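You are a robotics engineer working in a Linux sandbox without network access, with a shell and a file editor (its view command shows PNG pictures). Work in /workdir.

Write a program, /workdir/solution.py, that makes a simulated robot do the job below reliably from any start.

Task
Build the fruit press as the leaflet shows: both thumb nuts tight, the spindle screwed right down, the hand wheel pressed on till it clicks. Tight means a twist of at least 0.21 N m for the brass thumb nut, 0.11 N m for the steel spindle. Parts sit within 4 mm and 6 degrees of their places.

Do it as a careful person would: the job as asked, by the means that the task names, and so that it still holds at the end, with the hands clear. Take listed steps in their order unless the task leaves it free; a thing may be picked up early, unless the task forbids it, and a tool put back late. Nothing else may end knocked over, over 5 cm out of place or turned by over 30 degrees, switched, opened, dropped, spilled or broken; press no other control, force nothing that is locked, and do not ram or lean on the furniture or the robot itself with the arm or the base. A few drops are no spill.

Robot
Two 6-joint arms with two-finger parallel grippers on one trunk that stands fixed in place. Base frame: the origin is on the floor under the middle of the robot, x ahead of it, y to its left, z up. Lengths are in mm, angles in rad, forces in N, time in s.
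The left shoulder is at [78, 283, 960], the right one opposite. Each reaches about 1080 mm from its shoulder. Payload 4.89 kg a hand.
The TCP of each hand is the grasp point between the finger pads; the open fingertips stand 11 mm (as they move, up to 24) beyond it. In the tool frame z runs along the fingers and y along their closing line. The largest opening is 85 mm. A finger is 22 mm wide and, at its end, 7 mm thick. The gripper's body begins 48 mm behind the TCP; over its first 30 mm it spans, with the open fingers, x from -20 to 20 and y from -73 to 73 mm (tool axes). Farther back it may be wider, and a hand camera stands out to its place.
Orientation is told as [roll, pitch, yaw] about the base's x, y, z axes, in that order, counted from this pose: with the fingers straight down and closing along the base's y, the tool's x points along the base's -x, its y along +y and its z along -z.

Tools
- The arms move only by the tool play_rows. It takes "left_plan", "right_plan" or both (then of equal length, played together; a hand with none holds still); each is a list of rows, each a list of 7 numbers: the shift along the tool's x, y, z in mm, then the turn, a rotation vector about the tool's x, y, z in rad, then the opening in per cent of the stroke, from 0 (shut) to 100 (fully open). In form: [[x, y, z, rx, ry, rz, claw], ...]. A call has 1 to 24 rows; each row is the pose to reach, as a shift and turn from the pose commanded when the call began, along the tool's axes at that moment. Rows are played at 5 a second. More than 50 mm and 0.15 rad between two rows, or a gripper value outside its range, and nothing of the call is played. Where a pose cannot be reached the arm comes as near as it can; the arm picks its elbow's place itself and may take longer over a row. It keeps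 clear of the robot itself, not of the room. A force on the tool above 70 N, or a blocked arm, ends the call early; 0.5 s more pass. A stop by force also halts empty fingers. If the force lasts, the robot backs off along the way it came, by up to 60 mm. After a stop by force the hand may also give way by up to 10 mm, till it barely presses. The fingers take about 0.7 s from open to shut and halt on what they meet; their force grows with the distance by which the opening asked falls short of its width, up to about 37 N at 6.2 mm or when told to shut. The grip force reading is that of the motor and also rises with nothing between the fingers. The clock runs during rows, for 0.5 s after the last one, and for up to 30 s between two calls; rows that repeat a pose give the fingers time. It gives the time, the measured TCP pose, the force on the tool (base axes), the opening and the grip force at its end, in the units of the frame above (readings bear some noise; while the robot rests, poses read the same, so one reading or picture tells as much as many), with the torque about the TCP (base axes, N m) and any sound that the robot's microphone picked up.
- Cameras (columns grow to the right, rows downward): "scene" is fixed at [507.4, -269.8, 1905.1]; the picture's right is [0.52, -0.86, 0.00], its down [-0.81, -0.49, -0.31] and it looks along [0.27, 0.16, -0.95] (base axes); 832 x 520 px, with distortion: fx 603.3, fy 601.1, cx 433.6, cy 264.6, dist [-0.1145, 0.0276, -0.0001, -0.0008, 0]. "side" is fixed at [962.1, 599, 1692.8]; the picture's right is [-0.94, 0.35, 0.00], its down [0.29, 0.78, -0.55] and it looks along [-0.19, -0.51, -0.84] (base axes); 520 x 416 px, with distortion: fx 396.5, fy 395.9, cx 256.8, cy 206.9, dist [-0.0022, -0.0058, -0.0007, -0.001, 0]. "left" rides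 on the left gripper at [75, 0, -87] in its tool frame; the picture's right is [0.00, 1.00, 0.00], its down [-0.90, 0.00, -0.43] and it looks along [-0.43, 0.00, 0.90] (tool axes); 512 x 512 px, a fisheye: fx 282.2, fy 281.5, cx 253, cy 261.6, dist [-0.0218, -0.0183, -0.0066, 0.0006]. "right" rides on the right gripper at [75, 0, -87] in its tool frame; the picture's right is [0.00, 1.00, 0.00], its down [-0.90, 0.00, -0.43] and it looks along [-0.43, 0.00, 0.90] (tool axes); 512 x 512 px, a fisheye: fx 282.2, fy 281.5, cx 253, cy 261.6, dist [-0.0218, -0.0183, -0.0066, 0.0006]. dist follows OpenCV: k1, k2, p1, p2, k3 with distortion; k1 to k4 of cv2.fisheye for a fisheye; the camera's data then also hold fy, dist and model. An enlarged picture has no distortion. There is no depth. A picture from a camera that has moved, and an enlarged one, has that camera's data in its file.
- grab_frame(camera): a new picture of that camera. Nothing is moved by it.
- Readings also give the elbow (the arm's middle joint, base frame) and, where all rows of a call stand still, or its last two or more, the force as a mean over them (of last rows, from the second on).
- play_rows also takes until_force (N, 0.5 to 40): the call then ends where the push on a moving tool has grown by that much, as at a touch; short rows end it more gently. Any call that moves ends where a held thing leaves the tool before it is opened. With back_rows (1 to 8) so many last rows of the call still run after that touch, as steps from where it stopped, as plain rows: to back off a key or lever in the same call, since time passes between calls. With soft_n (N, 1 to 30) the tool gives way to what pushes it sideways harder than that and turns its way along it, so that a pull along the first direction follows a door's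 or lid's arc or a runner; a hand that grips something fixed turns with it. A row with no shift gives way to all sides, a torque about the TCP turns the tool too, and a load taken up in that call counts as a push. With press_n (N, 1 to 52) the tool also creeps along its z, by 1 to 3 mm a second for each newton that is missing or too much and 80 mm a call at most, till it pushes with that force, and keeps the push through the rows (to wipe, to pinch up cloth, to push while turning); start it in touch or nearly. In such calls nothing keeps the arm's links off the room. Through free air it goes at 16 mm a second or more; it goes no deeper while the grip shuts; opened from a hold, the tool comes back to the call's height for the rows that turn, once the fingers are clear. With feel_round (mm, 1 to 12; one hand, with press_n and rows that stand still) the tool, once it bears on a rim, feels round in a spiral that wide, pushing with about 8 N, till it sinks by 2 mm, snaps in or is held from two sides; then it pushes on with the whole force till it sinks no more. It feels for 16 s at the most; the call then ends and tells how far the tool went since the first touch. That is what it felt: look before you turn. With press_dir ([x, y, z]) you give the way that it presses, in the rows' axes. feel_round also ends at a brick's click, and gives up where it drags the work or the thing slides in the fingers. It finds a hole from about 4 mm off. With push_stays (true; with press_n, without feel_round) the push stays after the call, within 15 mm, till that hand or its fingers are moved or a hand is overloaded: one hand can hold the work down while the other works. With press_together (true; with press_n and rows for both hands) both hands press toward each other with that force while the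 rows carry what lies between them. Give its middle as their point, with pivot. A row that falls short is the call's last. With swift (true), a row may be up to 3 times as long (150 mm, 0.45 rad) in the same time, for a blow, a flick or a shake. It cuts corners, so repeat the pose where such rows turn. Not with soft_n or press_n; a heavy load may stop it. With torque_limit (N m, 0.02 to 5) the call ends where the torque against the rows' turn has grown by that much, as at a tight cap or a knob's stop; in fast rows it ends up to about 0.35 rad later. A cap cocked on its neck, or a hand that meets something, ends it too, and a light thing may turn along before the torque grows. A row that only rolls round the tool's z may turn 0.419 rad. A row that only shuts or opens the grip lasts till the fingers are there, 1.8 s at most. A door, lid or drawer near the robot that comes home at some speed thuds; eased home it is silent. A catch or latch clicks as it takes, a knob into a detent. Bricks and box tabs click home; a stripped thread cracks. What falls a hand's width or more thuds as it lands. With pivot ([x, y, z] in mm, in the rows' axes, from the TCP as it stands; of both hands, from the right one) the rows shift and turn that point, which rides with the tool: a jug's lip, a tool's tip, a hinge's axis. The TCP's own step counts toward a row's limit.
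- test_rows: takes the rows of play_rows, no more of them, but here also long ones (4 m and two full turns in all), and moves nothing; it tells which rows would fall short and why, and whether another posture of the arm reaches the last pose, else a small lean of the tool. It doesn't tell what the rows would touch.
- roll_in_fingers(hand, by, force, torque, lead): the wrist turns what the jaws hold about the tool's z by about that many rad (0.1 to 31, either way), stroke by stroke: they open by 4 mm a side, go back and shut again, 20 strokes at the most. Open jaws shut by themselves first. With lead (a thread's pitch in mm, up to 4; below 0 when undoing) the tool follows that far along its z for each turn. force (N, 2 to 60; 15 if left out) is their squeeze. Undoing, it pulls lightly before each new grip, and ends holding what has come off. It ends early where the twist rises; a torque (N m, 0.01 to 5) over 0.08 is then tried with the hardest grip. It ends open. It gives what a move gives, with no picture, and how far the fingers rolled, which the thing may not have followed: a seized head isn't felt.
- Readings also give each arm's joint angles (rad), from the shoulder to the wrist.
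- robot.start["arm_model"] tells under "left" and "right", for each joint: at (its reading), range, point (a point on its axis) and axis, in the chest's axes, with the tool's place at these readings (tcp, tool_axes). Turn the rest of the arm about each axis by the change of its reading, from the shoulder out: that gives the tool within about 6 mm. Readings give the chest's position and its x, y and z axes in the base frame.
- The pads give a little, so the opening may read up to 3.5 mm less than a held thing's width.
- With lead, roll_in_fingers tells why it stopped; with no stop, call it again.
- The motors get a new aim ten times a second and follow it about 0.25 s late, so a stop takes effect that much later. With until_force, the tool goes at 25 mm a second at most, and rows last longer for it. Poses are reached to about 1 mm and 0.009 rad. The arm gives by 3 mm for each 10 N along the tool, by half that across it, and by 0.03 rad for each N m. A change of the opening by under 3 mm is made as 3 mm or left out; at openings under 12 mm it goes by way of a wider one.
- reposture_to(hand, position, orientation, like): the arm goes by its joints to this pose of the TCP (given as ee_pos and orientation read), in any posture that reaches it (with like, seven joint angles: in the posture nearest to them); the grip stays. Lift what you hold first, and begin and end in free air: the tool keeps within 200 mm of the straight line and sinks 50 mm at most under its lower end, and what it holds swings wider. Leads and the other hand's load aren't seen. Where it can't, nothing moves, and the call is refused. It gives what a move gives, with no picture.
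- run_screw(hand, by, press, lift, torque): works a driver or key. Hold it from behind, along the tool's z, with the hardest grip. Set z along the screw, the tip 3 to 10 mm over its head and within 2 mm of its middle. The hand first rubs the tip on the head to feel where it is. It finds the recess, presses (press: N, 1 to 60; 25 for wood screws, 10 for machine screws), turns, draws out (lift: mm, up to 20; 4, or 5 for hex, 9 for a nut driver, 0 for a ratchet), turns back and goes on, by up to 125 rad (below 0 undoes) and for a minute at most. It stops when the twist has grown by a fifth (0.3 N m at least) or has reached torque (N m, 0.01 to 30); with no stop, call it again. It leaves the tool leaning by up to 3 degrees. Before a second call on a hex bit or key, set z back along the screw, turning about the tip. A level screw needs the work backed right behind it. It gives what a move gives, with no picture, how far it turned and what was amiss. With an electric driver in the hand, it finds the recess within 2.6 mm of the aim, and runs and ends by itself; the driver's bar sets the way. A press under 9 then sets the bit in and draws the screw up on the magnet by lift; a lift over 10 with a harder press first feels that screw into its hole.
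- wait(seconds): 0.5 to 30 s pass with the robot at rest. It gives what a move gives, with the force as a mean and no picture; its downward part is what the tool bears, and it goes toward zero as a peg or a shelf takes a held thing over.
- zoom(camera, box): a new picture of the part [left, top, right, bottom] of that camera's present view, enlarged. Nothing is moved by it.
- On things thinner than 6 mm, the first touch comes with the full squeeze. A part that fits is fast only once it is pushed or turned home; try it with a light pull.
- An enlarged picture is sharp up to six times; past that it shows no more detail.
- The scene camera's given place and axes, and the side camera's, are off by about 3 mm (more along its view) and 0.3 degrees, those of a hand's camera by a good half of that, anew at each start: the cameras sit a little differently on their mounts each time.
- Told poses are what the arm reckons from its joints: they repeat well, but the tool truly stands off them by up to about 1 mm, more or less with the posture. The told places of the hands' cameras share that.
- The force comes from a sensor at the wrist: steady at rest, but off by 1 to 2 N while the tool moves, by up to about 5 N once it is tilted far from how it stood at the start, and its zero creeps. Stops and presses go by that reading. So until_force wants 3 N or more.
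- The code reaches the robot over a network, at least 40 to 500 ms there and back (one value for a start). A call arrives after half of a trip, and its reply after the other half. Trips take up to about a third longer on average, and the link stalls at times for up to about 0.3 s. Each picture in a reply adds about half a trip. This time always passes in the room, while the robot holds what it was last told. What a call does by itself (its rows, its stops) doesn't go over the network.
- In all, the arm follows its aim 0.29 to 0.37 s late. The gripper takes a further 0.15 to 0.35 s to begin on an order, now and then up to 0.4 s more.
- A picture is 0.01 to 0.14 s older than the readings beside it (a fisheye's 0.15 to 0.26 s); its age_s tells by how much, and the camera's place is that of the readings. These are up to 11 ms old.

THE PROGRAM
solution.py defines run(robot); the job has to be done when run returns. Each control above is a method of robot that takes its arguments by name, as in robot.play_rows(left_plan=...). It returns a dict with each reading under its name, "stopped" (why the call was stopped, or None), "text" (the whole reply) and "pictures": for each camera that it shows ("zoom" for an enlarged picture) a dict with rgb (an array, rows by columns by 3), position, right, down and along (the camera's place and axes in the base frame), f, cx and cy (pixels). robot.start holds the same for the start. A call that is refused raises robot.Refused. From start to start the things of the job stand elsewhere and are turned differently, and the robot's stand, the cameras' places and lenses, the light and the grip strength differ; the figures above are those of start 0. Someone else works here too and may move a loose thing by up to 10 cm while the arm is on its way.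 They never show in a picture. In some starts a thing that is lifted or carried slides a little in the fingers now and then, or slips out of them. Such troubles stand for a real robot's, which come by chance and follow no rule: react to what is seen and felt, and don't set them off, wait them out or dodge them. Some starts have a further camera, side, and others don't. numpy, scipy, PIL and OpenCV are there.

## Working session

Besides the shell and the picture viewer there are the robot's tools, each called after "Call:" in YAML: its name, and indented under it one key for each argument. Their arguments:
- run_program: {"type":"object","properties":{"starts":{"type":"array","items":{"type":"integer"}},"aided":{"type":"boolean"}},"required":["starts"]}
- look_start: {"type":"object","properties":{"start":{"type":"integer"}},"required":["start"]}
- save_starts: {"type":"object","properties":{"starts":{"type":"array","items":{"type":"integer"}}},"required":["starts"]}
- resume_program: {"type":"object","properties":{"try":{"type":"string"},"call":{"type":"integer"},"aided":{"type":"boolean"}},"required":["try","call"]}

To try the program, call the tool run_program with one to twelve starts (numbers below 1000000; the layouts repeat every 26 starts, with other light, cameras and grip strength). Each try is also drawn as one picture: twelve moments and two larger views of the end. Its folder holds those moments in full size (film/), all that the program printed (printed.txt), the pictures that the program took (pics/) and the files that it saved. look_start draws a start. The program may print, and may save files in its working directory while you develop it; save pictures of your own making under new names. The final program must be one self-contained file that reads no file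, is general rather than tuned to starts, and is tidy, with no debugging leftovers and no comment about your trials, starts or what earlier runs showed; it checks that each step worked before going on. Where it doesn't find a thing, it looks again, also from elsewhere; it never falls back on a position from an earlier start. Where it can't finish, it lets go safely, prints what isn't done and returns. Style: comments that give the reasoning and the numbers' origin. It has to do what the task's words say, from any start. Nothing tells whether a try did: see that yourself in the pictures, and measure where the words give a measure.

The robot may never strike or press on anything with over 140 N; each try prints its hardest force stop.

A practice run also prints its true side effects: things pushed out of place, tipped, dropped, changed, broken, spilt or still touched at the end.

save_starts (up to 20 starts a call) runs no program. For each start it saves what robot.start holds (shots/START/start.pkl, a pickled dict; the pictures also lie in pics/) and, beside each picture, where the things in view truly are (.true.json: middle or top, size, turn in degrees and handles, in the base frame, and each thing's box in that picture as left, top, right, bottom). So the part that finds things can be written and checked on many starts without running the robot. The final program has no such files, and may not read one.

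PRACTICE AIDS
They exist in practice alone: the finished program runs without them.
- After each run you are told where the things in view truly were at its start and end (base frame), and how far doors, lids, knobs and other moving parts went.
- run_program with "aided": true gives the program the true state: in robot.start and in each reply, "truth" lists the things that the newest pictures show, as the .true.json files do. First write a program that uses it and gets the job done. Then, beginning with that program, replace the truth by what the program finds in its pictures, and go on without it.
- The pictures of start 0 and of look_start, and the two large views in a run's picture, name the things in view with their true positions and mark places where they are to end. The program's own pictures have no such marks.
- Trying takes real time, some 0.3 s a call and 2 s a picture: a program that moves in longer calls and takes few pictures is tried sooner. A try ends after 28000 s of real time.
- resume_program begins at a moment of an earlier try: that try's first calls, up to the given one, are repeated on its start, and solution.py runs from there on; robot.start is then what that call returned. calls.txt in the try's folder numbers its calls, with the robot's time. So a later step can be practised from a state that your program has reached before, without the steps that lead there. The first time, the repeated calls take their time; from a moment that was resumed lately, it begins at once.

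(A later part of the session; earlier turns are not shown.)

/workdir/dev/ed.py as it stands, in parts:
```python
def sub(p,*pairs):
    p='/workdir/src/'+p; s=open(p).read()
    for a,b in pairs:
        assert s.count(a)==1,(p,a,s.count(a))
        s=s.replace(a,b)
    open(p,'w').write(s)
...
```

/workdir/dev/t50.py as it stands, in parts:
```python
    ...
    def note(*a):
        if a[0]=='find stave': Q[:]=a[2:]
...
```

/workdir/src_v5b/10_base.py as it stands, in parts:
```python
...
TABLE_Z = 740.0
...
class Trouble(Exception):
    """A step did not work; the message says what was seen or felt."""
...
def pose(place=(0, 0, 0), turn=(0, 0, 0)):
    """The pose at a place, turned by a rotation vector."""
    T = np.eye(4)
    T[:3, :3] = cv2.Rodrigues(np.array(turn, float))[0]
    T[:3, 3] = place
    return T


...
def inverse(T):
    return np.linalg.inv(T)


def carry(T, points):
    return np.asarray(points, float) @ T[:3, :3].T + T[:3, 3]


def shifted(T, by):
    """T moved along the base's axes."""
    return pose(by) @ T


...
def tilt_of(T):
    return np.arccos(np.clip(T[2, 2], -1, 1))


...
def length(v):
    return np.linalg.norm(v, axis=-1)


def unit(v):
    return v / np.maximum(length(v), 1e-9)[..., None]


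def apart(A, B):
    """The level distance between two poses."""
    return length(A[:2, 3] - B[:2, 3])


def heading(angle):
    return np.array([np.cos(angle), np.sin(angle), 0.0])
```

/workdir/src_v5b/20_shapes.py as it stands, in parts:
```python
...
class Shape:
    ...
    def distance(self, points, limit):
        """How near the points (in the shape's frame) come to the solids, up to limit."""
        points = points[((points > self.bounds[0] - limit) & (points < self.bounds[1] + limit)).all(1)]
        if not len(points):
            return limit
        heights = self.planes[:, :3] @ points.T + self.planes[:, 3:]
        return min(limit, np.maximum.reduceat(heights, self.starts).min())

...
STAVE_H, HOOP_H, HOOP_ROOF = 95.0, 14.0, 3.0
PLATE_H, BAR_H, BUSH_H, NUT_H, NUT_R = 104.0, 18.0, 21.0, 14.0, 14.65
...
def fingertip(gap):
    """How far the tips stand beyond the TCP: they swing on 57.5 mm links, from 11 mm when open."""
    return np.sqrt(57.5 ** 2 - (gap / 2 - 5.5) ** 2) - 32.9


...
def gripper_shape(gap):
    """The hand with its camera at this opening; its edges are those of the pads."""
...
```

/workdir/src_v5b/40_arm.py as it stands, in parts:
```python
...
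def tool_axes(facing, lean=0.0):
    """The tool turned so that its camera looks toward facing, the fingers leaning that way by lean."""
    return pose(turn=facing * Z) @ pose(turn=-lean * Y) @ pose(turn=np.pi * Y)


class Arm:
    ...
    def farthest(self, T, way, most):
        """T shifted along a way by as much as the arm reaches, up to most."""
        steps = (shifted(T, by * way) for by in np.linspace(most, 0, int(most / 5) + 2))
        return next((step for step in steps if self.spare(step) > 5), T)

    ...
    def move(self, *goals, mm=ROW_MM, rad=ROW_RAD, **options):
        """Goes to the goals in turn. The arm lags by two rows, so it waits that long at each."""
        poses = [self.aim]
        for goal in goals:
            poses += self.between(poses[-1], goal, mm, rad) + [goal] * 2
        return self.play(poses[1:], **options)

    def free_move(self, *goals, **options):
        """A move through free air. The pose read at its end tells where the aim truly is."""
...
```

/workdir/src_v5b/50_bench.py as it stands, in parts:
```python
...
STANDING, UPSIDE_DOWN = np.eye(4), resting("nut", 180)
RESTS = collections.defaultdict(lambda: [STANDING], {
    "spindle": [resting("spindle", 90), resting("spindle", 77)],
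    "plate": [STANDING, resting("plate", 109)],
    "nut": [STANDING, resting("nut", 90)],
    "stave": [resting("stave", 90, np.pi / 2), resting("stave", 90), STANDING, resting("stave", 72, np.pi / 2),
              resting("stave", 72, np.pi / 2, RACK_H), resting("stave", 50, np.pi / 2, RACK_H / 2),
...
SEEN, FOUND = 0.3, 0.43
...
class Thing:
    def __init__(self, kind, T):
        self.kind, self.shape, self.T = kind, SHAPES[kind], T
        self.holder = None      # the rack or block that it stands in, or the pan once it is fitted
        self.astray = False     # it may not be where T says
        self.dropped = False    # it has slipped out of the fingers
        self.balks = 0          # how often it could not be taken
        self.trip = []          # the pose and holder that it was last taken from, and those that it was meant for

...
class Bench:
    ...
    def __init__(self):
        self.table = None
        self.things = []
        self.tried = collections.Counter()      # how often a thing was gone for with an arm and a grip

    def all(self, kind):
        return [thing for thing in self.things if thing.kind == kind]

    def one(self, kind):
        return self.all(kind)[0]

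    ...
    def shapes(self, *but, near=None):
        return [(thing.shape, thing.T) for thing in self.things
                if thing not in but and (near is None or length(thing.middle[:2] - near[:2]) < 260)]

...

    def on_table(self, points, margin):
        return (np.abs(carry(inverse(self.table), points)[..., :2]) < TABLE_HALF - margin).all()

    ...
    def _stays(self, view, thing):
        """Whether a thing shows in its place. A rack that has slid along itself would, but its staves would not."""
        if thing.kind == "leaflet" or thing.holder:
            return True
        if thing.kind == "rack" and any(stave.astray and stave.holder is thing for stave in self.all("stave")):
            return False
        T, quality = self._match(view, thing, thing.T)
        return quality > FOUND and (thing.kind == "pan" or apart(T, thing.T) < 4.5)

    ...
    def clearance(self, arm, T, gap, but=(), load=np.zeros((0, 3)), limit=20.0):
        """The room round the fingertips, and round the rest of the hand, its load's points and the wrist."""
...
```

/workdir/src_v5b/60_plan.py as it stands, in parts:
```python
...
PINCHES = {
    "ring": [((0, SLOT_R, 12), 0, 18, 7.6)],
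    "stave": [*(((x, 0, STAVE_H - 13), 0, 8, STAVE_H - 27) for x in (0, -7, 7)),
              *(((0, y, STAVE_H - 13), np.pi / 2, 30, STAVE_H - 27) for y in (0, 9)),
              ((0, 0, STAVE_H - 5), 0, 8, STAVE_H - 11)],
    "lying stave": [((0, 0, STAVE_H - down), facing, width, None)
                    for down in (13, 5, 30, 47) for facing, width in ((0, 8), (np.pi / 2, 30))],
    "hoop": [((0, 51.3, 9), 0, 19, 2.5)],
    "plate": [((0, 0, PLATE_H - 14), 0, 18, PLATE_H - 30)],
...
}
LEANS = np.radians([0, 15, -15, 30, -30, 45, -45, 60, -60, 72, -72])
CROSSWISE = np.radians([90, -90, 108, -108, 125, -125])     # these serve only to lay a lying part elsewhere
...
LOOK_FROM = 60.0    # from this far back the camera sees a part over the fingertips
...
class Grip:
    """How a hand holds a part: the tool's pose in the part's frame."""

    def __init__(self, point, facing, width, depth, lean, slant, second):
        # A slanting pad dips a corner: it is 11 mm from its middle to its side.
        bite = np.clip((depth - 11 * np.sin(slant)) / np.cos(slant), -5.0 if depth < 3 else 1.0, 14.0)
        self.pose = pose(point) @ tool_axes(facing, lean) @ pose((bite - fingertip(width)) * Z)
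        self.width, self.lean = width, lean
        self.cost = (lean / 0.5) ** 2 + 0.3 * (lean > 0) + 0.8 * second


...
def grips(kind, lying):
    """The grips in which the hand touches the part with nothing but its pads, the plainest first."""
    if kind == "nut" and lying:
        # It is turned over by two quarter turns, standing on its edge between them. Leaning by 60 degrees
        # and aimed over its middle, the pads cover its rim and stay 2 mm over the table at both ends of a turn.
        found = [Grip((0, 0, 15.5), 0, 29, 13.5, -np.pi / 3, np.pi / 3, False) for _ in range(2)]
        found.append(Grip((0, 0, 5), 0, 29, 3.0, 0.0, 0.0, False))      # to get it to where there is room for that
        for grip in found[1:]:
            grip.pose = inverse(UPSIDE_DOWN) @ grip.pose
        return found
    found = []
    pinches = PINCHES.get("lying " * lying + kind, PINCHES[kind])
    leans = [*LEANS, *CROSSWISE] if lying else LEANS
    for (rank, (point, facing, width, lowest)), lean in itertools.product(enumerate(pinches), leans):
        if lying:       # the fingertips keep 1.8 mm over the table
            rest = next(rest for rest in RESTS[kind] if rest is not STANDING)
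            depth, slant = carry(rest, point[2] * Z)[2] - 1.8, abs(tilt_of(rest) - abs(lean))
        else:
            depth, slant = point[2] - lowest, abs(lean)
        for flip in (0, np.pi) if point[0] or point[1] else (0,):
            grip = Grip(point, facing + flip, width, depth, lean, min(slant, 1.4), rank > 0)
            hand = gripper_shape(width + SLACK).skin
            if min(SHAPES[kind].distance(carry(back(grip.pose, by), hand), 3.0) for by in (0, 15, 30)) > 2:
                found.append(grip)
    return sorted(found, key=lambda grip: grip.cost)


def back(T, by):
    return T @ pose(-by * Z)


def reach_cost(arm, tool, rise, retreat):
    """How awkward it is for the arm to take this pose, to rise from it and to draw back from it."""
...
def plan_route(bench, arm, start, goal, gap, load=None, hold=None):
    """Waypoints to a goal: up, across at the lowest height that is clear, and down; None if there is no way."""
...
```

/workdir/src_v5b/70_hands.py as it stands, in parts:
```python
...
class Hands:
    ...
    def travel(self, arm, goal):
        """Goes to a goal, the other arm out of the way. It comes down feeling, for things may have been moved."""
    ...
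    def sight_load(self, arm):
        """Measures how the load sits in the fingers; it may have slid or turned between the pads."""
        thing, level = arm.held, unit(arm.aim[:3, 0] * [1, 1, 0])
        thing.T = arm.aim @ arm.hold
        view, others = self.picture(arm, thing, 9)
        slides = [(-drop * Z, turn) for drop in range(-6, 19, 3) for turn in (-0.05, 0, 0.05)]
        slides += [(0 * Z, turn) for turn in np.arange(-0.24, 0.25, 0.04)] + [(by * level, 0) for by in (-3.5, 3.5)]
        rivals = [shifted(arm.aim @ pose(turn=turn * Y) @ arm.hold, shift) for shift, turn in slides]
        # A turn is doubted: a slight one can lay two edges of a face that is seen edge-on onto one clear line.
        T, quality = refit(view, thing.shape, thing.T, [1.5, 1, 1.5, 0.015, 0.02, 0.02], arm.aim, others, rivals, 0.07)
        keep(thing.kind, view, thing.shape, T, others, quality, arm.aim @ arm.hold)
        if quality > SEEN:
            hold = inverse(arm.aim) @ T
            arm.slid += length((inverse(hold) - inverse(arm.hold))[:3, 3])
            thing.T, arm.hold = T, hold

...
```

```bash
cd /workdir && cat src/80_job.py
```

```text
# ---------------------------------------------------------------- the job

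@dataclasses.dataclass
class Joint:
    """How a part goes into its place."""
    kind: str
    place: np.ndarray       # its pose in the pan's frame; for a threaded part where the thread takes
    rise: float             # it is measured from this far above, where it is still 12 mm or more clear
    gauge: Thing = None     # the thing that it is measured against
    within: float = 130.0   # and how much of that, round the place
    aside: float = 0.0      # the look is taken from this far to the side, where the part hides the gauge
    run: float = 0.0        # how far it goes on down when it is screwed or pressed
    lead: float = 0.0       # a thread's pitch
    torque: float = 0.0     # and its twist: a third over the task's, well short of the pads' slipping at 0.45 N m
    along: tuple = ()       # the ways that the fingers may point, in the pan's frame, if they are not free
    part: Thing = None
    troubles: int = 0

    @property
    def done(self):
        return self.part is not None and self.part.fitted


def leaflet_steps(bench):
    """The leaflet's steps 2 to 10. The staves go in round the side away from the spout first."""
    pan, ring, hoop, bar = (bench.one(kind) for kind in ("pan", "ring", "hoop", "bar"))
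    slot = pose((SLOT_R, 0, FLOOR + SLOT_FLOOR), Z * np.pi / 2)
    staves = [Joint("stave", upright(0, 0, 0, k * np.pi / 4) @ slot, 28, ring) for k in range(8)]
    staves[4].along = unit(0.6 * Y - Z), unit(-0.8 * Y - Z)     # between a post and a neighbour the hand leans aside
    bar_top, spindle_seat = SHOULDER + BAR_H, SHOULDER + BUSH_H - COLLAR_LOW
    return [
        Joint("ring", pose(FLOOR * Z), 25, pan),
        *staves,
        Joint("hoop", pose((FLOOR + SLOT_FLOOR + STAVE_H + HOOP_ROOF - HOOP_H) * Z), 30, ring),
        Joint("plate", pose(BOSS * Z), 110, hoop),
        Joint("bar", pose(SHOULDER * Z), 50, pan, aside=26),
        *(Joint("nut", pose((x, 0, bar_top + 8)), 40, pan, 45, run=8, lead=1.5, torque=0.28, along=(-Z,))
          for x in (POST_X, -POST_X)),
        Joint("spindle", pose((spindle_seat + 12) * Z), 50, bar, 55, run=12, lead=3.0, torque=0.16, along=(-Z,)),
        Joint("wheel", pose((spindle_seat + COLLAR_TOP + 1.5) * Z), 36, bar, run=1.5, along=(-Z,)),
    ]


STAY = (0 * Z, 0 * Z)       # the way of a pan that is left where it is


def pan_room(points, T, way):
    """The level room between each point and a pan at T, its spout included, along a way of shifts."""
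    rooms = []
    for (start, end), (centre, radius) in itertools.product(zip(way, way[1:]), ((0 * Z, 104), (-115 * Y, 18))):
        arms, leg = (points - carry(T, centre) - start)[:, :2], (end - start)[:2]
        share = np.clip(arms @ leg / max(leg @ leg, 1e-9), 0, 1)
        rooms.append(length(arms - share[:, None] * leg) - radius)
    return np.min(rooms, 0)


def shelf_rests(thing):
    """The ways to put a part down on the table, best first, each with the turns worth trying."""
    if thing.kind == "nut" and thing.T[2, 2] < -0.7:
        # It is turned over by way of its edge, with its axis across the arm so that the hand gets at both faces.
        return [(RESTS["nut"][1], [np.pi / 2, -np.pi / 2]), (UPSIDE_DOWN, [0])]
    # A part that cannot be stood up from where it lies is laid with its top toward the robot, from where it can.
    standing = [(STANDING, [0, np.pi / 2] if thing.shape.period == np.pi else [0])] if thing.kind != "spindle" else []
    return standing + [(rest, [np.pi]) for rest in RESTS[thing.kind][:2] if rest is not STANDING and (thing.fallen or not standing)]


class Job(Hands):
    def __init__(self, robot):
        super().__init__(robot)
        self.steps = []
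        self.scene_error = None     # of the scene camera's places, as a hand's camera tells

    @property
    def pending(self):
        return [joint for joint in self.steps if not joint.done]

    def build(self):
        for arm in self.arms:
            arm.free_move(arm.parking)
            if not arm.calibrate():
                print(f"The {arm.side} camera could not be checked on its fingers; its told place is used.")
        self.bench.survey(self.overviews())
        self.steps = leaflet_steps(self.bench)
        self.work()

    def work(self):
        """Does the first step that is not done. After any trouble it clears its hands and takes stock."""
        troubled = False
        while self.pending:
            try:
                if troubled:
                    self.stand_clear()
                    self.bench.resurvey(self.overviews())
                if self.pending[0].kind == "ring":
                    self.ready_pan()
                self.fit(self.pending[0])
                troubled = False
                save_bench(self)
            except (Trouble, self.robot.Refused) as trouble:
                note("TROUBLE", trouble)
                troubled, joint = True, (self.pending or self.steps)[0]
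                joint.troubles += 1
                if joint.troubles > 7:
                    raise
                print(f"Taking stock: {trouble}.")

    def overviews(self):
        """Views of the table, each taken only when the earlier ones did not show everything."""
        view = enlarged(self.robot, "scene")
        if self.scene_error is not None:
            view.camera = shifted(view.camera, self.scene_error)
        yield view
        if "side" in self.robot.start["pictures"]:
            yield enlarged(self.robot, "side")
        if self.bench.table is not None:
            front = self.bench.table[:3, 3] - TABLE_HALF[0] * X
            for arm, out in itertools.product(self.arms, (150, 450)):
                below = front + arm.sign * out * Y
                self.travel(arm, arm.within_reach(pose(below + 360 * Z - 20 * X) @ tool_axes(0)))
                corners = np.c_[rectangle(110, 110), np.zeros(4)]
                yield arm.look([below + 220 * X + corner + corners for corner in corners], 20)

    def stand_clear(self):
        """Puts down what a hand still holds, and parks both."""
        for arm in self.arms:
            if arm.held and arm.grips:
                self.put_aside(arm)
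            elif arm.held or min(self.bench.clearance(arm, arm.aim, arm.gap)) < 8:
                self.let_go(arm)
        for arm in self.arms:
            self.travel(arm, arm.parking)

    def withdraw(self):
        """Ends with empty hands, clear of everything. If there is no better way, a load goes straight down."""
        for attempt in range(4):
            try:
                for arm in self.arms:
                    if attempt > 1 and arm.held:
                        arm.move(shifted(arm.aim, (TABLE_Z + 10 - arm.aim[2, 3]) * Z), mm=5, until_force=6)
                        self.let_go(arm)
                return self.stand_clear()
            except (Trouble, self.robot.Refused) as trouble:
                print(f"The hands are not yet clear: {trouble}.")

    # -- step 1: the pan, within both arms' reach

    def sight_pan(self):
        """Measures the pan from over its posts; gives the arm that looked."""
        pan = self.bench.one("pan")
        arm = self.hover(pan, 170)
        T = self.sight(arm, pan, [18, 18, 0, 0, 0, 0.12], level=True)
        if self.scene_error is None:        # the scene camera errs alike on all things
            self.scene_error = (T - pan.T)[:3, 3]
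            for thing in self.bench.things:
                thing.T = shifted(thing.T, self.scene_error)
            self.bench.table = shifted(self.bench.table, self.scene_error)
        self.bench.put(pan, T)
        return arm

    def strain(self, T):
        """How hard it is to reach all places on a pan at T. Where it may, a hand leans to reach farther."""
        total = 0.0
        for joint in self.pending:
            top = carry(T @ joint.place, (SHAPES[joint.kind].bounds[1][2] + 15) * Z)
            costs = []
            for arm in self.arms:
                fetch = max(reach_spare(arm, thing.middle) for thing in self.bench.loose(joint.kind))
                if not joint.along:
                    spare = reach_spare(arm, top + 30 * Z)
                    costs.append((max(0, 20 - spare) / 70) ** 2 + min(3, (max(0, 20 - fetch) / 70) ** 2))
                for along in joint.along:
                    spare = reach_spare(arm, top + (50 if joint.run else 10) * Z, T[:3, :3] @ along)
                    costs.append(min(4 * np.exp(-spare / 12), 30 - spare / 10) + 4 * (fetch < 15))
            total += min(costs)
        return total

    def plan_pull(self):
        """The best way for the pan, of one or two straight pulls; None if it is best left where it is.

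        Gives the way's shifts and, for its first pull, the parts in the way and the arm and pose that hook it.
        """
        bench, pan = self.bench, self.bench.one("pan")
        others = [thing for thing in bench.things if thing is not pan]
        outlines = [cv2.convexHull(np.float32(carry(thing.T, thing.shape.skin)[:, :2]))[:, 0] for thing in others]
        outlines = [np.linspace(outline, np.roll(outline, 1, 0), 7).reshape(-1, 2) for outline in outlines]
        points, starts = np.pad(np.vstack(outlines), ((0, 0), (0, 1))), np.cumsum([0, *map(len, outlines[:-1])])
        fixed = np.array([thing.kind not in PINCHES or thing.holder is not None for thing in others])
        needs = np.minimum(12, np.minimum.reduceat(pan_room(points, pan.T, STAY), starts) - 1)

        def rate(way):
            """A way's cost and what is in it. Racks, block and leaflet have to stay where they are."""
            rooms = np.minimum.reduceat(pan_room(points, pan.T, way), starts)
            blocks = rooms < needs
            cost = 3 * blocks.sum() + 4 * np.exp(-rooms[~blocks] / 10).sum() + NO_WAY * (blocks & fixed).any()
            return cost + (length(np.diff(way, axis=0)) / 100 + 1.5).sum(), list(itertools.compress(others, blocks))

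        limit = self.strain(pan.T) + rate(STAY)[0] - 2
        shifts = [np.array([x, y, 0.0]) for x in range(-390, 31, 15) for y in range(-300, 301, 15)]
        shifts = [s for s in shifts if length(s) > 25 and bench.on_table(pan.T[:3, 3] + s, 108) and rate([s, s])[0] < limit]
        ends = sorted((self.strain(shifted(pan.T, shift)), k) for k, shift in enumerate(shifts))
        ways = [(strain, [0 * Z, shifts[k]]) for strain, k in ends]
        ways += [(strain, [0 * Z, via, shifts[k]]) for strain, k in ends[:40:4] for via in shifts[::2]]
        for cost, way in sorted(((strain + rate(way)[0], way) for strain, way in ways), key=lambda pair: pair[0]):
            if cost >= limit:
                break
            hooks = (self.plan_hook(start, end, rate(way)[1]) for start, end in zip(way, way[1:]))
            first = next(hooks)
            if first and all(hooks):
                return way, rate(way[:2])[1], *first
        return None

    def plan_hook(self, start, end, but):
        """An arm and a pose, in the pan's frame, with the open fingers inside the rim that leads."""
        bench, pan, shift = self.bench, self.bench.one("pan"), end - start
        for lean, sense, arm in itertools.product(np.radians([0, 10, 20, 30]), (1, -1), self.arms):
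            facing = np.arctan2(*(-sense * shift)[1::-1])       # the camera may be on either side
            # The tips stand 62 mm from the middle, 14 short of the rim, their lowest corner on the floor.
            tips = carry(pan.T, (FLOOR + 11 * np.sin(lean)) * Z) + 62 * unit(shift)
            hook = back(pose(tips) @ tool_axes(facing, sense * lean), fingertip(FULL_GAP))
            down = [shifted(hook, up * Z) for up in (3.5, 20, 40, 60)]
            along = [shifted(hook, start + share * shift + up * Z) for share in np.linspace(0, 1, 8) for up in (0, 60)]
            others = [thing for thing in bench.things if thing is not pan]
            if (all(arm.spare(T) > 10 for T in along)
                    and all(min(bench.clearance(arm, T, FULL_GAP, others)) > 3 for T in down)
                    and all(min(bench.clearance(arm, T, FULL_GAP, [pan, *but])) > 8 for T in along)):
                return arm, inverse(pan.T) @ hook
        return None

    def ready_pan(self):
        """Pulls the pan nearer if need be. At 35 N it is too heavy for one hand's pinch, but it slides at 20 N."""
        pan = self.bench.one("pan")
        self.sight_pan()
        for _ in range(7):
            pull = self.plan_pull()
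            note("PULL", self.strain(pan.T), pull and (np.array(pull[0])[1:, :2].tolist(), [thing.kind for thing in pull[1]], pull[2].side, int(np.degrees(np.pi - tilt_of(pull[3])))))
            if pull is None:
                return
            way, blocking, arm, hook = pull
            for thing in blocking:
                self.inspect(thing)
                self.move_aside(thing, way)
            shift = way[1]
            arm.opening = FULL_GAP
            self.travel(arm, shifted(pan.T @ hook, 60 * Z))
            pan.T = self.sight(arm, pan, [8, 8, 0, 0, 0, 0.06])
            hook = pan.T @ hook
            arm.free_move(shifted(hook, 20 * Z), mm=12)
            arm.move(shifted(hook, 0.5 * Z), mm=3, until_force=5)
            start = arm.measured
            if start[2, 3] > hook[2, 3] + 4:
                raise Trouble("the fingers did not get down into the pan")
            # The fingers go 14 mm to meet the rim, and the arm gives by 6 more.
            stopped = arm.move(shifted(start, shift + 20 * unit(shift)), mm=6, until_force=40)
            note("pulled", stopped, arm.measured[:3, 3] - start[:3, 3], arm.force)
            arm.free_move(shifted(arm.aim, -20 * unit(shift)), mm=4)
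            pan.T = shifted(pan.T, (arm.aim - start)[:3, 3] * [1, 1, 0])
            arm.free_move(shifted(arm.aim, 60 * Z), mm=10)
            self.sight_pan()

    # -- stopovers

    def shelves(self, thing, arms, way=STAY):
        """Places to put a thing down, best first, each with what it would stand in.

        Places on the table are within the arms' reach, and clear of the pan and of its way.
        """
        bench = self.bench
        yield from bench.holes(thing)
        clutter = KDTree(np.vstack([carry(T, shape.skin)[:, :2] for shape, T in bench.shapes(thing)]))
        for rest, yaws in shelf_rests(thing):
            places = []
            for x, y, yaw in itertools.product(np.arange(-330, 100, 20), np.arange(-580, 581, 20), yaws):
                trial = Thing(thing.kind, bench.table @ upright(x, y, 0, yaw) @ rest)
                outline = carry(trial.T, thing.shape.skin[::7])
                if bench.on_table(outline, 15):
                    room = clutter.query(outline[:, :2], distance_upper_bound=90)[0].min()
                    if room > 15 and pan_room(outline, bench.one("pan").T, way).min() > 30:
                        spare = min(reach_spare(arm, trial.middle + 60 * Z) for arm in arms)
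                        room = min(room, 45 if rest is STANDING else 80)        # a low hand needs more
                        places.append((room + min(spare, 40) - apart(trial.T, thing.T) / 20, trial.T))
            for _, T in sorted(places, key=lambda place: -place[0])[:60:4]:
                yield T, None

    def set_down(self, arm, goal, holder):
        thing, joint = arm.held, Joint(arm.held.kind, goal, depth_in(holder) + 16, holder)
        if holder:
            goal = self.insert(arm, goal, joint)
        else:                       # the table takes it wherever it touches
            self.bring(arm, goal, joint)
            arm.move(shifted(goal, -12 * Z) @ inverse(arm.hold), mm=2.5, until_force=8)
            arm.free_move(arm.measured)
        self.let_go(arm)
        if tilt_of(goal) > 1:       # it may roll
            self.inspect(thing)
        else:
            self.confirm(arm, thing, goal, holder)

    def move_aside(self, thing, way=STAY, arms=None):
        """Moves a part out of the pan's way, or to where it can be taken the way it has to be."""
        arms = arms or [max(self.arms, key=lambda arm: reach_spare(arm, thing.middle))]
        for goal, holder in self.shelves(thing, arms, way):
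            plan = plan_transfer(self.bench, self.arms, [thing], goal, depth_in(holder) + 16)
            if plan:
                note("PLAN aside", thing.kind, plan.arm.side, plan.grip.lean, plan.grip.width, plan.goal)
                self.take(plan)
                return self.set_down(plan.arm, plan.goal, holder)
        thing.astray, thing.balks = True, thing.balks + 1
        raise Trouble(f"no hand can get at the {thing.kind}")

    def put_aside(self, arm):
        """Puts down a load that did not go in, to take it afresh: on a free place, or where it came from."""
        thing = arm.held
        grip = types.SimpleNamespace(pose=inverse(arm.hold), width=arm.width)
        thing.balks += 1
        for goal, holder in self.shelves(thing, [arm]):
            if holder and thing.balks > 1:      # a hole did not take it either
                continue
            rise = depth_in(holder) + 16
            goal = best_station(self.bench, arm, thing, goal, grip, rise, 40.0)[1]
            if goal is not None and plan_route(self.bench, arm, arm.aim, shifted(goal, rise * Z) @ grip.pose,
                                               arm.gap, thing, arm.hold):
                return self.set_down(arm, goal, holder)
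        start, holder = thing.trip[0]
        self.set_down(arm, start, holder)

    # -- steps 2 to 10

    def choice(self, things):
        """Which of these like parts to go for, the best first.

        A fallen one is picked up at once; if that fails it waits till the others are out of its way.
        Otherwise the far ones go first, for a leaning hand wants room on the near side.
        """
        things = sorted(things, key=lambda thing: (thing.astray, thing.balks, not thing.fallen, -thing.T[0, 3]))
        if things[0].astray:
            raise Trouble(f"a {things[0].kind} is nowhere to be seen")
        if not things[0].fallen:
            return [thing for thing in things if not (thing.fallen or thing.astray)]
        things[0].balks += 1        # until it is in the fingers
        self.inspect(things[0])
        return things[:1]

    def plan(self, joint, things):
        """How one of the things gets to the joint, if need be after a stopover."""
        for _ in range(5):
            goal = self.bench.one("pan").T @ joint.place
            plan = plan_transfer(self.bench, self.arms, things, goal, joint.rise, square=joint.run > 0)
            if plan:
                note("PLAN", joint.kind, plan.arm.side, plan.grip.lean, plan.grip.width)
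                return plan
            self.move_aside(things[0], arms=self.arms)
        raise Trouble(f"no hand can bring the {joint.kind} to its place")

    def fit(self, joint):
        pan = self.bench.one("pan")
        if joint.kind == "hoop":
            self.check_staves()
        # A part that a broken-off attempt has left in the joint leaves no choice.
        things = self.bench.loose(joint.kind)
        begun = [thing for thing in things if length((thing.T - pan.T @ joint.place)[:3, 3]) < 16]
        plan = self.plan(joint, begun or self.choice(things))
        arm, thing, on_pan = plan.arm, plan.thing, inverse(pan.T) @ plan.goal
        if begun and joint.lead:        # it is on its thread, and must not be pulled
            goal, thing.T = plan.goal, plan.start
            self.approach(arm, thing, plan.grip)
        else:
            self.take(plan)
            goal = self.insert(arm, pan.T @ on_pan, joint)
            thing.T = upright(*(arm.measured @ arm.hold)[:3, 3], yaw_of(goal))
        goal, joint.part = shifted(goal, -joint.run * Z), thing
        if joint.lead:
            self.screw(arm, thing, plan.grip, joint, goal[2, 3])
        elif joint.run:
            self.press(arm)
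        if joint.run:                   # the twist and the height, or the click, have shown that it is home
            thing.T, thing.holder, arm.held = goal, pan, None
        self.let_go(arm)
        if not joint.run:
            self.confirm(arm, thing, goal, pan)
            self.true_up(joint)

    def true_up(self, joint):
        """A stave that leans by under 3 degrees rights itself; one past that stays so, and would miss the hoop."""
        goal = self.bench.one("pan").T @ joint.place
        for tries_left in (2, 1, 0):
            if lean_of(joint.part.T, goal) < 0.035:
                return
            note("STRAIGHTEN", lean_of(joint.part.T, goal))
            if tries_left:
                self.straighten(joint.part, goal)
        joint.part.holder = None        # so that it is taken out and set in afresh
        raise Trouble("a stave stays leaning in its slot")

    def check_staves(self):
        """Sees to it that all staves stand free and upright for the hoop."""
        pan, hoop = self.bench.one("pan"), self.bench.one("hoop")
        if apart(hoop.T, pan.T) < 100:      # it did not go down on them
            self.move_aside(hoop)
        arm = self.sight_pan()
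        staves = [joint for joint in self.steps if joint.kind == "stave"]
        for joint in staves:
            self.confirm(arm, joint.part, pan.T @ joint.place, pan)
        for joint in staves:
            self.true_up(joint)


def run(robot):
    robot = spy(robot)
    job = Job(robot)
    try:
        job.build()
    except Exception as trouble:        # whatever it is, the hands must still let go and get clear
        note(__import__("traceback").format_exc())
        left = ", ".join(joint.kind for joint in job.pending) or "all parts"
        print(f"Not finished: {trouble}. Still to fit: {left}.")
    job.withdraw()
```

```bash
cd /workdir && cat dev/ed.py dev/dbg.py dev/x7.py dev/lib.py dev/t45.py; cat dev/dr.py | head -60
```

```text
def sub(p,*pairs):
    p='/workdir/src/'+p; s=open(p).read()
    for a,b in pairs:
        assert s.count(a)==1,(p,a,s.count(a))
        s=s.replace(a,b)
    open(p,'w').write(s)
def between(p,a,b,new):
    p='/workdir/src/'+p; s=open(p).read(); i=s.index(a); j=s.index(b,i) if b else len(s)
    open(p,'w').write(s[:i]+new+s[j:])
import pickle as _pickle
_ROBOT=[None]; _N=[0]
def _fmt(x):
    if isinstance(x,np.ndarray) and x.shape==(4,4): return str(np.r_[x[:3,3],np.degrees(turn_of(x))].round(1).tolist())
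    if isinstance(x,np.ndarray): return str(x.round(2).tolist())
    if isinstance(x,float): return '%.2f'%x
    return str(x)
def note(*a):
    with open('log.txt','a') as f: print('#%d'%_CALLS[0],*[_fmt(x) for x in a],file=f)
_CALLS=[0]
def keep(kind,view,shape,T,others,quality,was):
    _N[0]+=1
    if view.tool is None: note('scene',kind,quality,T); return
    d=inverse(was)@T
    note('see',_N[0],kind,quality,T,'d',np.r_[T[:3,3]-was[:3,3],np.degrees(turn_of(T@inverse(was)))].round(1),_true(kind,T))
    im=np.uint8(np.clip(view.rgb[:,:,::-1],0,255)).copy()
    for u in view.project(view.visible(shape,T,others)[0]):
        cv2.circle(im,tuple(np.int32(u*16)),13,(255,0,255),-1,cv2.LINE_AA,4)
    cv2.putText(im,'%d %s %.2f'%(_N[0],kind,quality),(4,22),0,0.8,(0,0,0),4); cv2.putText(im,'%d %s %.2f'%(_N[0],kind,quality),(4,22),0,0.8,(255,255,255),2)
    cv2.imwrite('v%03d.jpg'%_N[0],im)
    _pickle.dump(dict(kind=kind,rgb=np.uint8(np.clip(view.rgb,0,255)),camera=view.camera,f=view.f,centre=view.centre,tool=view.tool,
        gap=[k for k,g in GRIPPERS.items() if view.blockers and g is view.blockers[0][0]],T=T,was=was,
        others=[([k for k in SHAPES if SHAPES[k] is s][0],t) for s,t in others]),open('v%03d.pkl'%_N[0],'wb'))
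class _Spy:
    def __init__(self,robot): self._r=robot; self.start=robot.start; self.Refused=robot.Refused
    def __getattr__(self,name):
        f=getattr(self._r,name)
        def call(**k):
            _CALLS[0]+=1
            r=f(**k)
            if name=='zoom': _TRUTH[0]=r.get('truth')
            if r.get('stopped') and 'as much as was asked' not in r['stopped'] or name=='roll_in_fingers' or any(w in r['text'].lower() for w in ('sound','click','thud','crack','heard')):
                with open('texts.txt','a') as g: print('#%d'%_CALLS[0],name,{a:b for a,b in k.items() if 'plan' not in a},' | '.join(l for l in r['text'].split('\n') if not l.startswith(('left','right','chest'))),file=g)
            return r
        return call
def spy(robot): return _Spy(robot)
def save_bench(job):
    b=job.bench
    _pickle.dump(dict(table=b.table,things=[(t.kind,t.T,b.things.index(t.holder) if t.holder else None,t.astray) for t in b.things],
        mounts=[a.mount for a in job.arms],sags=[a.sag for a in job.arms],aims=[a.aim for a in job.arms],
        parts=[b.things.index(j.part) if j.part else None for j in job.steps],err=job.scene_error,n=_N[0]),open('bench%d.pkl'%_CALLS[0],'wb'))
def load_bench(job,d):
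    b=job.bench; b.table=d['table']
    for k,T,h,r in d['things']: b.add(k,T).astray=r
    for t,w in zip(b.things,d['things']): t.holder=None if w[2] is None else b.things[w[2]]
    for a,m,g in zip(job.arms,d['mounts'],d['sags']): a.mount=m; a.sag=g; a.aim=a.measured; a.adrift=True
    job.steps=leaflet_steps(b); job.scene_error=d['err']; _N[0]=d['n']
    for j,k in zip(job.steps,d['parts']): j.part=None if k is None else b.things[k]
_TRUTH=[None]
_NAMES=dict(pan='pan',ring='ring',stave='stave',hoop='hoop',plate='plate',bar='bar',nut='nut',spindle='spindle')
def _true(kind,T):
    c=carry(T,np.mean(SHAPES[kind].bounds,0))
    L=[t for t in _TRUTH[0] or [] if kind in _NAMES and t['name'].split()[-1]==kind]
    if not L: return ''
    t=min(L,key=lambda t:length(t['centre']-c)); e=(c-t['centre']).round().astype(int)
    return ('ERR%s'%e.tolist() if np.abs(e).max()>2 else '')+(' TILT%d'%t['tilt'] if t['tilt']>1 else '')
def _dump(name,view,b,**k):
    _pickle.dump(dict(rgb=np.uint8(np.clip(view.rgb,0,255)),camera=view.camera,f=view.f,centre=view.centre,tool=view.tool,known=np.uint8(view.known),
        table=b.table,things=[(t.kind,t.T,b.things.index(t.holder) if t.holder else None,t.astray) for t in b.things],truth=_TRUTH[0],**k),open(name,'wb'))
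def save_close(job,view,thing): _dump('close%d.pkl'%_N[0],view,job.bench,index=job.bench.things.index(thing))
# dev only: fault injection, the fingers open in mid-carry
_run=run
def run(robot):
    rng=np.random.default_rng(int(abs(robot.start['right_ee_pos'][0]*1000+robot.start['left_ee_pos'][1]*77)))
    plain=Arm.rows; take=Job.take; fit_=Job.fit
    drops={int(k):int(rng.integers(4,7)) for k in rng.choice(np.arange(1,9),2,replace=False)} if rng.random()<0.65 else {}
    drops.update({10:int(rng.integers(2,6)),12:int(rng.integers(3,6)),13:int(rng.integers(3,6))})
    def rows(self,poses):
        R=plain(self,poses); k=getattr(self,'drop',None)
        if k is not None:
            for r in R[max(k,0):]: r[6]=(self.width+8)/0.85
            self.drop=k-len(R) if k>len(R)-4 else None
        return R
    def fit2(self,joint):
        self.now=self.steps.index(joint) if False else [j is joint for j in self.steps].index(True); fit_(self,joint)
    def take2(self,plan):
        take(self,plan)
        k=getattr(self,'now',None)
        if k in drops and apart(plan.goal,self.bench.one('pan').T)<100:
            plan.arm.drop=drops.pop(k); note('INJECT',plan.thing.kind,plan.arm.drop)
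    Arm.rows=rows; Job.take=take2; Job.fit=fit2
    _run(robot)
import glob, sys, pickle, time, json
import numpy as np, cv2
np.set_printoptions(suppress=True,precision=2,linewidth=200)
for f in sorted(glob.glob('/workdir/src/*.py')): exec(compile(open(f).read(),f,'exec'))
sys.path.insert(0,'/workdir/dev')
from mont import mont
def vz(z,mount=None):
    v=View(z['rgb'],camera_pose(z),z['f'],(z['cx'],z['cy'])); v.tool=v.camera@inverse(CAMERA)
    if mount is not None: v.camera=v.tool@mount
    return v
def overlay(v,items,k=1.0,txt=None):
    im=cv2.resize(np.uint8(np.clip(v.rgb[:,:,::-1],0,255)),None,fx=k,fy=k,interpolation=cv2.INTER_CUBIC)
    for j,it in enumerate(items):
        P=it if isinstance(it,np.ndarray) else v.visible(*it)[0]
        for u in v.project(P):
            if np.abs(u).max()<9000: cv2.circle(im,tuple(np.int32(((u+.5)*k-.5)*16)),13,[(0,255,255),(255,0,255),(255,255,0),(0,0,255)][j%4],-1,cv2.LINE_AA,4)
    if txt: cv2.putText(im,txt,(4,18),0,0.6,(0,0,0),3); cv2.putText(im,txt,(4,18),0,0.6,(255,255,255),1)
    return im
def six(T): return np.r_[T[:3,3],np.degrees(turn_of(T))]
def hv(d):
    v=View(d['rgb'],d['camera'],d['f'],d['centre']); v.tool=d['tool']; v.blockers=[(gripper_shape(d['gap']),v.tool)]; return v
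def scene(s):
    f=glob.glob(f'/workdir/runs/*_start{s}/scene.pkl')
    if f:
        D=pickle.load(open(f[0],'rb')); return View(D['rgb'],D['camera'],D['f'],D['centre'],np.float32(D['known']))
    return stitch(pickle.load(open(f'/workdir/runs/008_start{s}/data.pkl','rb'))['tiles'])
def note(*a): pass
def keep(*a,**k): pass
def world(s):
    b=Bench(); b.table,W=pickle.load(open(f'/workdir/dbg/world{s}.pkl','rb'))
    for k,T,h in W: b.add(k,T,None if h is None else b.things[h])
    return b
class FakeRobot:
    def __init__(self,s): self.start=pickle.load(open(f'/workdir/shots/{s}/start.pkl','rb'))
def kept(run,n):
    d=pickle.load(open(glob.glob(f'/workdir/runs/{run:03d}_*/v{n:03d}.pkl' if isinstance(run,int) else f'/workdir/runs/{run}/v{n:03d}.pkl')[0],'rb'))
    v=View(d['rgb'],d['camera'],d['f'],d['centre']); v.tool=d['tool']; v.blockers=[(gripper_shape(g),v.tool) for g in d['gap']]
    return v,SHAPES[d['kind']],d['T'],[(SHAPES[k],t) for k,t in d['others']],d['was']
def loadjob(run,s,call):
    ns=dict(globals()); exec(open('/workdir/dev/dbg.py').read(),ns)
    d=pickle.load(open(f'/workdir/runs/{run:03d}_start{s}/bench{call}.pkl','rb'))
    job=Job(FakeRobot(s)); ns['load_bench'](job,d)
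    for a,T in zip(job.arms,d['aims']): a.aim=T
    return job
def runscene(run,after=0,camera_z=1800):
    """stitched scene (or side, camera_z=0) view of a run: first group of fixed-camera zooms after that call"""
    P=[]
    for f in sorted(glob.glob(f'/workdir/runs/{run}/pics/*_zoom.json')):
        if int(f.split('/')[-1].split('_')[0])<=after: continue
        d=json.load(open(f))
        if d['position'][2]>1500 and (not P or d['position']==P[0]['position']):
            d['rgb']=cv2.imread(f[:-4]+'png')[:,:,::-1].copy(); P.append(d)
        elif P: break
    return stitch(P)
def save_close(*a): pass
def save_bench(*a): pass
exec(open('/workdir/dev/lib.py').read())
# offline: a fallen part anywhere near its place, at its step.  t45.py kind seed run:start...
kind=sys.argv[1]; rng=np.random.default_rng(int(sys.argv[2]))
for run,s in [r.split(':') for r in sys.argv[3:]]:
  s=int(s); calls=sorted(int(f.split('bench')[1][:-4]) for f in glob.glob(f'/workdir/runs/{int(run):03d}_start{s}/bench*.pkl'))
  ns=dict(globals()); exec(open('/workdir/dev/dbg.py').read(),ns)
  D=[pickle.load(open(f'/workdir/runs/{int(run):03d}_start{s}/bench{c}.pkl','rb')) for c in calls]
  for k in range(3):
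    step={'nut':12+k%2,'plate':10,'stave':8}[kind]
    d=([d for d in D if d['parts'][step] is None] or [None])[-1]
    job=Job(FakeRobot(s%26)); ns['load_bench'](job,d); b=job.bench; pan=b.one('pan'); out=[]; t0=time.time(); C=[0]
    sp=b.loose(kind)[0]; m=sp.middle.copy()
    while True:
        rest={'nut':UPSIDE_DOWN,'plate':RESTS['plate'][1],'stave':RESTS['stave'][rng.integers(0,2)]}[kind]
        p=m[:2]+heading(rng.uniform(0,7))[:2]*rng.uniform(0,100); sp.T=upright(*p,TABLE_Z,rng.uniform(0,6.28))@rest; sp.holder=None
        P=carry(sp.T,sp.shape.skin)
        if b.on_table(P,10) and min(sh.distance(carry(inverse(T),P),30) for sh,T in b.shapes(sp))>3: break
    out.append('%d %s %.0f'%(step,p.round(),np.degrees(np.arctan2(sp.T[1,2],sp.T[0,2]))))
    def note(*a):
        if a[0]=='cost': C[0]=a[1]
    def tag(p): return f'{p.arm.side[0]}{int(round(np.degrees(p.grip.lean)))}w{p.grip.width}'+(f'c{C[0]:.0f}' if C[0]>5 else '')
    def take(p): job.last=p
    def set_down(arm,goal,holder): job.last.thing.T=goal; job.last.thing.holder=holder; out.append(('HOLE-' if holder else 'PUT%s t%.0f-'%(job.last.thing.middle[:2].round(),np.degrees(tilt_of(goal))))+tag(job.last))
    job.take=take; job.set_down=set_down
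    try: out.append(tag(job.plan(job.steps[step],[sp])))
    except Trouble as e: out.append('FAIL '+str(e))
    print(s,' '.join(out),'%.0fs'%(time.time()-t0),flush=True)
exec(open('/workdir/dev/lib.py').read())
def loadv(f):
    d=pickle.load(open(f,'rb')); v=View(d['rgb'],d['camera'],d['f'],d['centre'],np.float32(d['known'])); v.tool=d['tool']
    if v.tool is not None: v.blockers=[(gripper_shape(FULL_GAP),v.tool)]
    b=Bench(); b.table=d['table']
    for k,T,h,r in d['things']: b.add(k,T).astray=r
    for t,w in zip(b.things,d['things']): t.holder=None if w[2] is None else b.things[w[2]]
    return v,b,d
```

```bash
cd /workdir && python3 - <<'EOF'
exec(open('dev/ed.py').read())
sub('60_plan.py',
('''    "lying stave": [((0, 0, STAVE_H - down), facing, width, None)
                    for down in (13, 5, 30, 47) for facing, width in ((0, 8), (np.pi / 2, 30))],
''',''),
('''LEANS = np.radians([0, 15,''','''# The same for parts that lie. Here the last number is how far the tips may pass the axis: to 1.8 mm over the
# table, or farther where a stave is propped up. A stave that lies flat is held by a pad's corner only, which
# has to be well away from its chamfered end.
LYING_PINCHES = {
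    "stave": [*(((0, 0, STAVE_H - down), 0, 8, 2.2) for down in (13, 5, 30, 47)),
              *(((0, 0, STAVE_H - down), np.pi / 2, 30, depth) for down in (25, 47) for depth in (10.0, 2.2))],
    "plate": [((0, 0, PLATE_H - 14), 0, 18, 11.2)],
    "spindle": [((0, 0, 45), 0, 26, 11.1)],
}
LEANS = np.radians([0, 15,'''),
('''        found.append(Grip((0, 0, 5), 0, 29, 3.0, 0.0, 0.0, False))      # to get it to where there is room for that
''','''        # These get it to where there is room for that; a leaning pad is aimed so that its low corner covers the rim.
        found += [Grip((12 * lean, 0, 5), 0, 29, 2.9, lean, abs(lean), False) for lean in LEANS[:5]]
'''),
('''    pinches = PINCHES.get("lying " * lying + kind, PINCHES[kind])
    leans = [*LEANS, *CROSSWISE] if lying else LEANS
    for (rank, (point, facing, width, lowest)), lean in itertools.product(enumerate(pinches), leans):
        if lying:       # the fingertips keep 1.8 mm over the table
            rest = next(rest for rest in RESTS[kind] if rest is not STANDING)
            depth, slant = carry(rest, point[2] * Z)[2] - 1.8, abs(tilt_of(rest) - abs(lean))
        else:
            depth, slant = point[2] - lowest, abs(lean)
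        for flip in (0, np.pi) if point[0] or point[1] else (0,):
            grip = Grip(point, facing + flip, width, depth, lean, min(slant, 1.4), rank > 0)
''','''    pinches, leans = (LYING_PINCHES[kind], [*LEANS, *CROSSWISE]) if lying else (PINCHES[kind], LEANS)
    tilt = tilt_of(next(rest for rest in RESTS[kind] if rest is not STANDING)) if lying else 0.0
    for (rank, (point, facing, width, limit)), lean in itertools.product(enumerate(pinches), leans):
        depth = limit if lying else point[2] - limit
        drawbacks = (rank > 0) + 2 * (width > 8 and depth < 3)
        for flip in (0, np.pi) if point[0] or point[1] else (0,):
            grip = Grip(point, facing + flip, width, depth, lean, min(abs(tilt - abs(lean)), 1.4), drawbacks)
'''),
('''    def __init__(self, point, facing, width, depth, lean, slant, second):''','''    def __init__(self, point, facing, width, depth, lean, slant, drawbacks=0):'''),
('0.3 * (lean > 0) + 0.8 * second','0.3 * (lean > 0) + 0.8 * drawbacks'),
('13.5, -np.pi / 3, np.pi / 3, False)','13.5, -np.pi / 3, np.pi / 3)'),
('2.9, lean, abs(lean), False)','2.9, lean, abs(lean))'),
)
sub('70_hands.py',
('''        # A turn is doubted:''','''        if thing.kind == "stave" and arm.width > 8:     # pinched by its narrow edges, it may sit askew
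            rivals += [thing.T @ pose(turn=twist * Z) for twist in (-0.12, -0.06, 0.06, 0.12)]
        # A turn is doubted:'''))
sub('50_bench.py',
('''        return quality > FOUND and (thing.kind == "pan" or apart(T, thing.T) < 4.5)''',
'''        if thing.kind == "pan":         # the parts in it hide and cross more and more of its edges
            return quality > SEEN
        return quality > FOUND and apart(T, thing.T) < 4.5'''),
('''    def on_table(self, points, margin):''','''    def clutter(self, but):
        """For level distances to all things but one."""
        return KDTree(np.vstack([carry(T, shape.skin)[:, :2] for shape, T in self.shapes(but)]))

    def on_table(self, points, margin):'''))
sub('80_job.py',
('''        clutter = KDTree(np.vstack([carry(T, shape.skin)[:, :2] for shape, T in bench.shapes(thing)]))
''','''        clutter = bench.clutter(thing)
'''),
('''        thing.astray, thing.balks = True, thing.balks + 1
        raise Trouble(f"no hand can get at the {thing.kind}")
''','''        thing.astray, thing.balks = True, thing.balks + 1
        if thing.holder is None:
            self.nudge(thing)
        raise Trouble(f"no hand could get round the {thing.kind}")

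    def nudge(self, thing):
        """Slides a part that lies hard by other things out into the open, with the shut fingertips."""
        arm, start, end = plan_nudge(self.bench, self.arms, thing) or (None,) * 3
        if arm is None:
            return
        note("NUDGE", thing.kind, arm.side, start, end)
        arm.opening = 0
        self.travel(arm, arm.farthest(start, -start[:3, 2], LOOK_FROM))
        arm.free_move(start, mm=6, until_force=6)
        arm.move(end, mm=5, until_force=10)
        thing.T, thing.dropped = shifted(thing.T, (arm.measured - start)[:3, 3] * [1, 1, 0]), True
        note("nudged", arm.reply["stopped"], arm.force)
        arm.free_move(shifted(arm.aim, 4 * unit((start - end)[:3, 3])))
        arm.free_move(arm.farthest(arm.aim, -arm.aim[:3, 2], LOOK_FROM), mm=12)
'''))
s=open('src/60_plan.py').read().rstrip('\n')+'''


def strokes(bench, thing):
    """The level shifts that would give a part at least 8 mm more room, the best first."""
    skin, others, clutter = carry(thing.T, thing.shape.skin[::3]), bench.shapes(thing), bench.clutter(thing)

    def room(shift):
        return min(50, clutter.query((skin + shift)[:, :2])[0].min())

    def overlap(shift):
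        return -min(shape.distance(carry(inverse(T), skin + shift), 0) for shape, T in others)

    found = []
    for angle in np.radians(cv2.minAreaRect(np.float32(skin[:, :2]))[2] + np.arange(0, 360, 30)):
        shifts = itertools.takewhile(lambda shift: overlap(shift) < overlap(0) + 1.5 and bench.on_table(skin + shift, 15),
                                     np.outer(np.arange(10, 141, 10), heading(angle)))
        found += [shift for shift in list(shifts)[2::2] if room(shift) > room(0 * Z) + 8]
    return sorted(found, key=lambda shift: length(shift) / 8 - room(shift))


def plan_nudge(bench, arms, thing):
    """An arm, and the poses from and to which its shut fingertips push a part into the open; or None."""
    hand = gripper_shape(0).skin
    for shift in strokes(bench, thing):
        facings = np.arctan2(shift[1], shift[0]) + np.array([0, 2, 1, -1]) * np.pi / 2     # a pad's side, or its back
        for lean, facing in itertools.product(LEANS[:7], facings):
            start = pose(thing.middle) @ tool_axes(facing, lean) @ pose(-fingertip(0) * Z)
            start[2, 3] += TABLE_Z + 2.5 - carry(start, hand)[:, 2].min()
            while thing.shape.distance(carry(inverse(thing.T) @ start, hand), 9) < 4:
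                start = shifted(start, -2 * unit(shift))
            end = shifted(start, shift + 4 * unit(shift))
            way = [shifted(start, by) for by in np.linspace(0, (end - start)[:3, 3], 8)]
            way += [back(T, by) for T in (start, end) for by in (15, 35, LOOK_FROM)]
            for arm in arms:
                if (max(reach_cost(arm, T, 0, LOOK_FROM) for T in (start, end)) < 4
                        and all(min(bench.clearance(arm, T, 0, [thing], limit=4.0)) > 2 for T in way)
                        and plan_route(bench, arm, arm.parking, back(start, LOOK_FROM), 0)):
                    return arm, start, end
    return None
'''
open('src/60_plan.py','w').write(s)
EOF
for s in 144 147 148 149 162 164; do ls runs/028_start$s/close*.pkl | tr '\n' ' '; echo; done; cat dev/t51.py
```

```text
runs/028_start144/close103.pkl runs/028_start144/close120.pkl runs/028_start144/close19.pkl runs/028_start144/close35.pkl runs/028_start144/close52.pkl runs/028_start144/close69.pkl runs/028_start144/close86.pkl 
runs/028_start147/close167.pkl runs/028_start147/close168.pkl runs/028_start147/close191.pkl runs/028_start147/close192.pkl runs/028_start147/close215.pkl runs/028_start147/close216.pkl runs/028_start147/close239.pkl runs/028_start147/close240.pkl runs/028_start147/close241.pkl runs/028_start147/close264.pkl runs/028_start147/close265.pkl runs/028_start147/close266.pkl runs/028_start147/close289.pkl runs/028_start147/close290.pkl runs/028_start147/close313.pkl runs/028_start147/close314.pkl runs/028_start147/close315.pkl runs/028_start147/close338.pkl runs/028_start147/close339.pkl runs/028_start147/close70.pkl runs/028_start147/close71.pkl runs/028_start147/close72.pkl 
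runs/028_start148/close117.pkl runs/028_start148/close118.pkl runs/028_start148/close119.pkl runs/028_start148/close141.pkl runs/028_start148/close142.pkl runs/028_start148/close169.pkl runs/028_start148/close170.pkl runs/028_start148/close171.pkl runs/028_start148/close73.pkl runs/028_start148/close95.pkl 
runs/028_start149/close125.pkl runs/028_start149/close126.pkl runs/028_start149/close155.pkl runs/028_start149/close178.pkl runs/028_start149/close179.pkl runs/028_start149/close180.pkl runs/028_start149/close203.pkl runs/028_start149/close204.pkl runs/028_start149/close205.pkl runs/028_start149/close279.pkl runs/028_start149/close361.pkl runs/028_start149/close413.pkl runs/028_start149/close414.pkl runs/028_start149/close415.pkl runs/028_start149/close42.pkl runs/028_start149/close43.pkl runs/028_start149/close438.pkl runs/028_start149/close439.pkl runs/028_start149/close44.pkl runs/028_start149/close440.pkl runs/028_start149/close463.pkl runs/028_start149/close464.pkl runs/028_start149/close465.pkl 
runs/028_start162/close103.pkl runs/028_start162/close130.pkl runs/028_start162/close153.pkl runs/028_start162/close158.pkl runs/028_start162/close159.pkl runs/028_start162/close160.pkl runs/028_start162/close184.pkl runs/028_start162/close208.pkl runs/028_start162/close232.pkl runs/028_start162/close256.pkl runs/028_start162/close280.pkl runs/028_start162/close304.pkl runs/028_start162/close328.pkl runs/028_start162/close45.pkl 
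runs/028_start164/close123.pkl runs/028_start164/close139.pkl runs/028_start164/close151.pkl runs/028_start164/close152.pkl runs/028_start164/close153.pkl runs/028_start164/close162.pkl runs/028_start164/close163.pkl runs/028_start164/close164.pkl runs/028_start164/close173.pkl runs/028_start164/close174.pkl runs/028_start164/close175.pkl runs/028_start164/close184.pkl runs/028_start164/close185.pkl runs/028_start164/close186.pkl runs/028_start164/close195.pkl runs/028_start164/close196.pkl runs/028_start164/close197.pkl runs/028_start164/close206.pkl runs/028_start164/close207.pkl runs/028_start164/close208.pkl runs/028_start164/close23.pkl runs/028_start164/close71.pkl 
exec(open('/workdir/dev/dr.py').read())
# t51 run start:closeN ... ('start' alone = last close)
ims=[]
for a in sys.argv[2:]:
    s,_,n=a.partition(':'); F=sorted(glob.glob(f'/workdir/runs/{int(sys.argv[1]):03d}_start{s}/close*.pkl'),key=lambda f:int(f.split('close')[1][:-4]))
    f=F[-1] if not n else [f for f in F if f.endswith(f'close{n}.pkl')][0]; n=int(f.split('close')[1][:-4])
    im=cv2.resize(cv2.imread(f.split('close')[0]+'v%03d.jpg'%n),(330,330),interpolation=cv2.INTER_AREA); cv2.putText(im,s,(4,322),0,0.7,(0,0,255),2); ims.append(im)
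while len(ims)%4: ims.append(ims[0]*0)
cv2.imwrite('/workdir/dbg/m.png',np.vstack([np.hstack(ims[i:i+4]) for i in range(0,len(ims),4)]))
```

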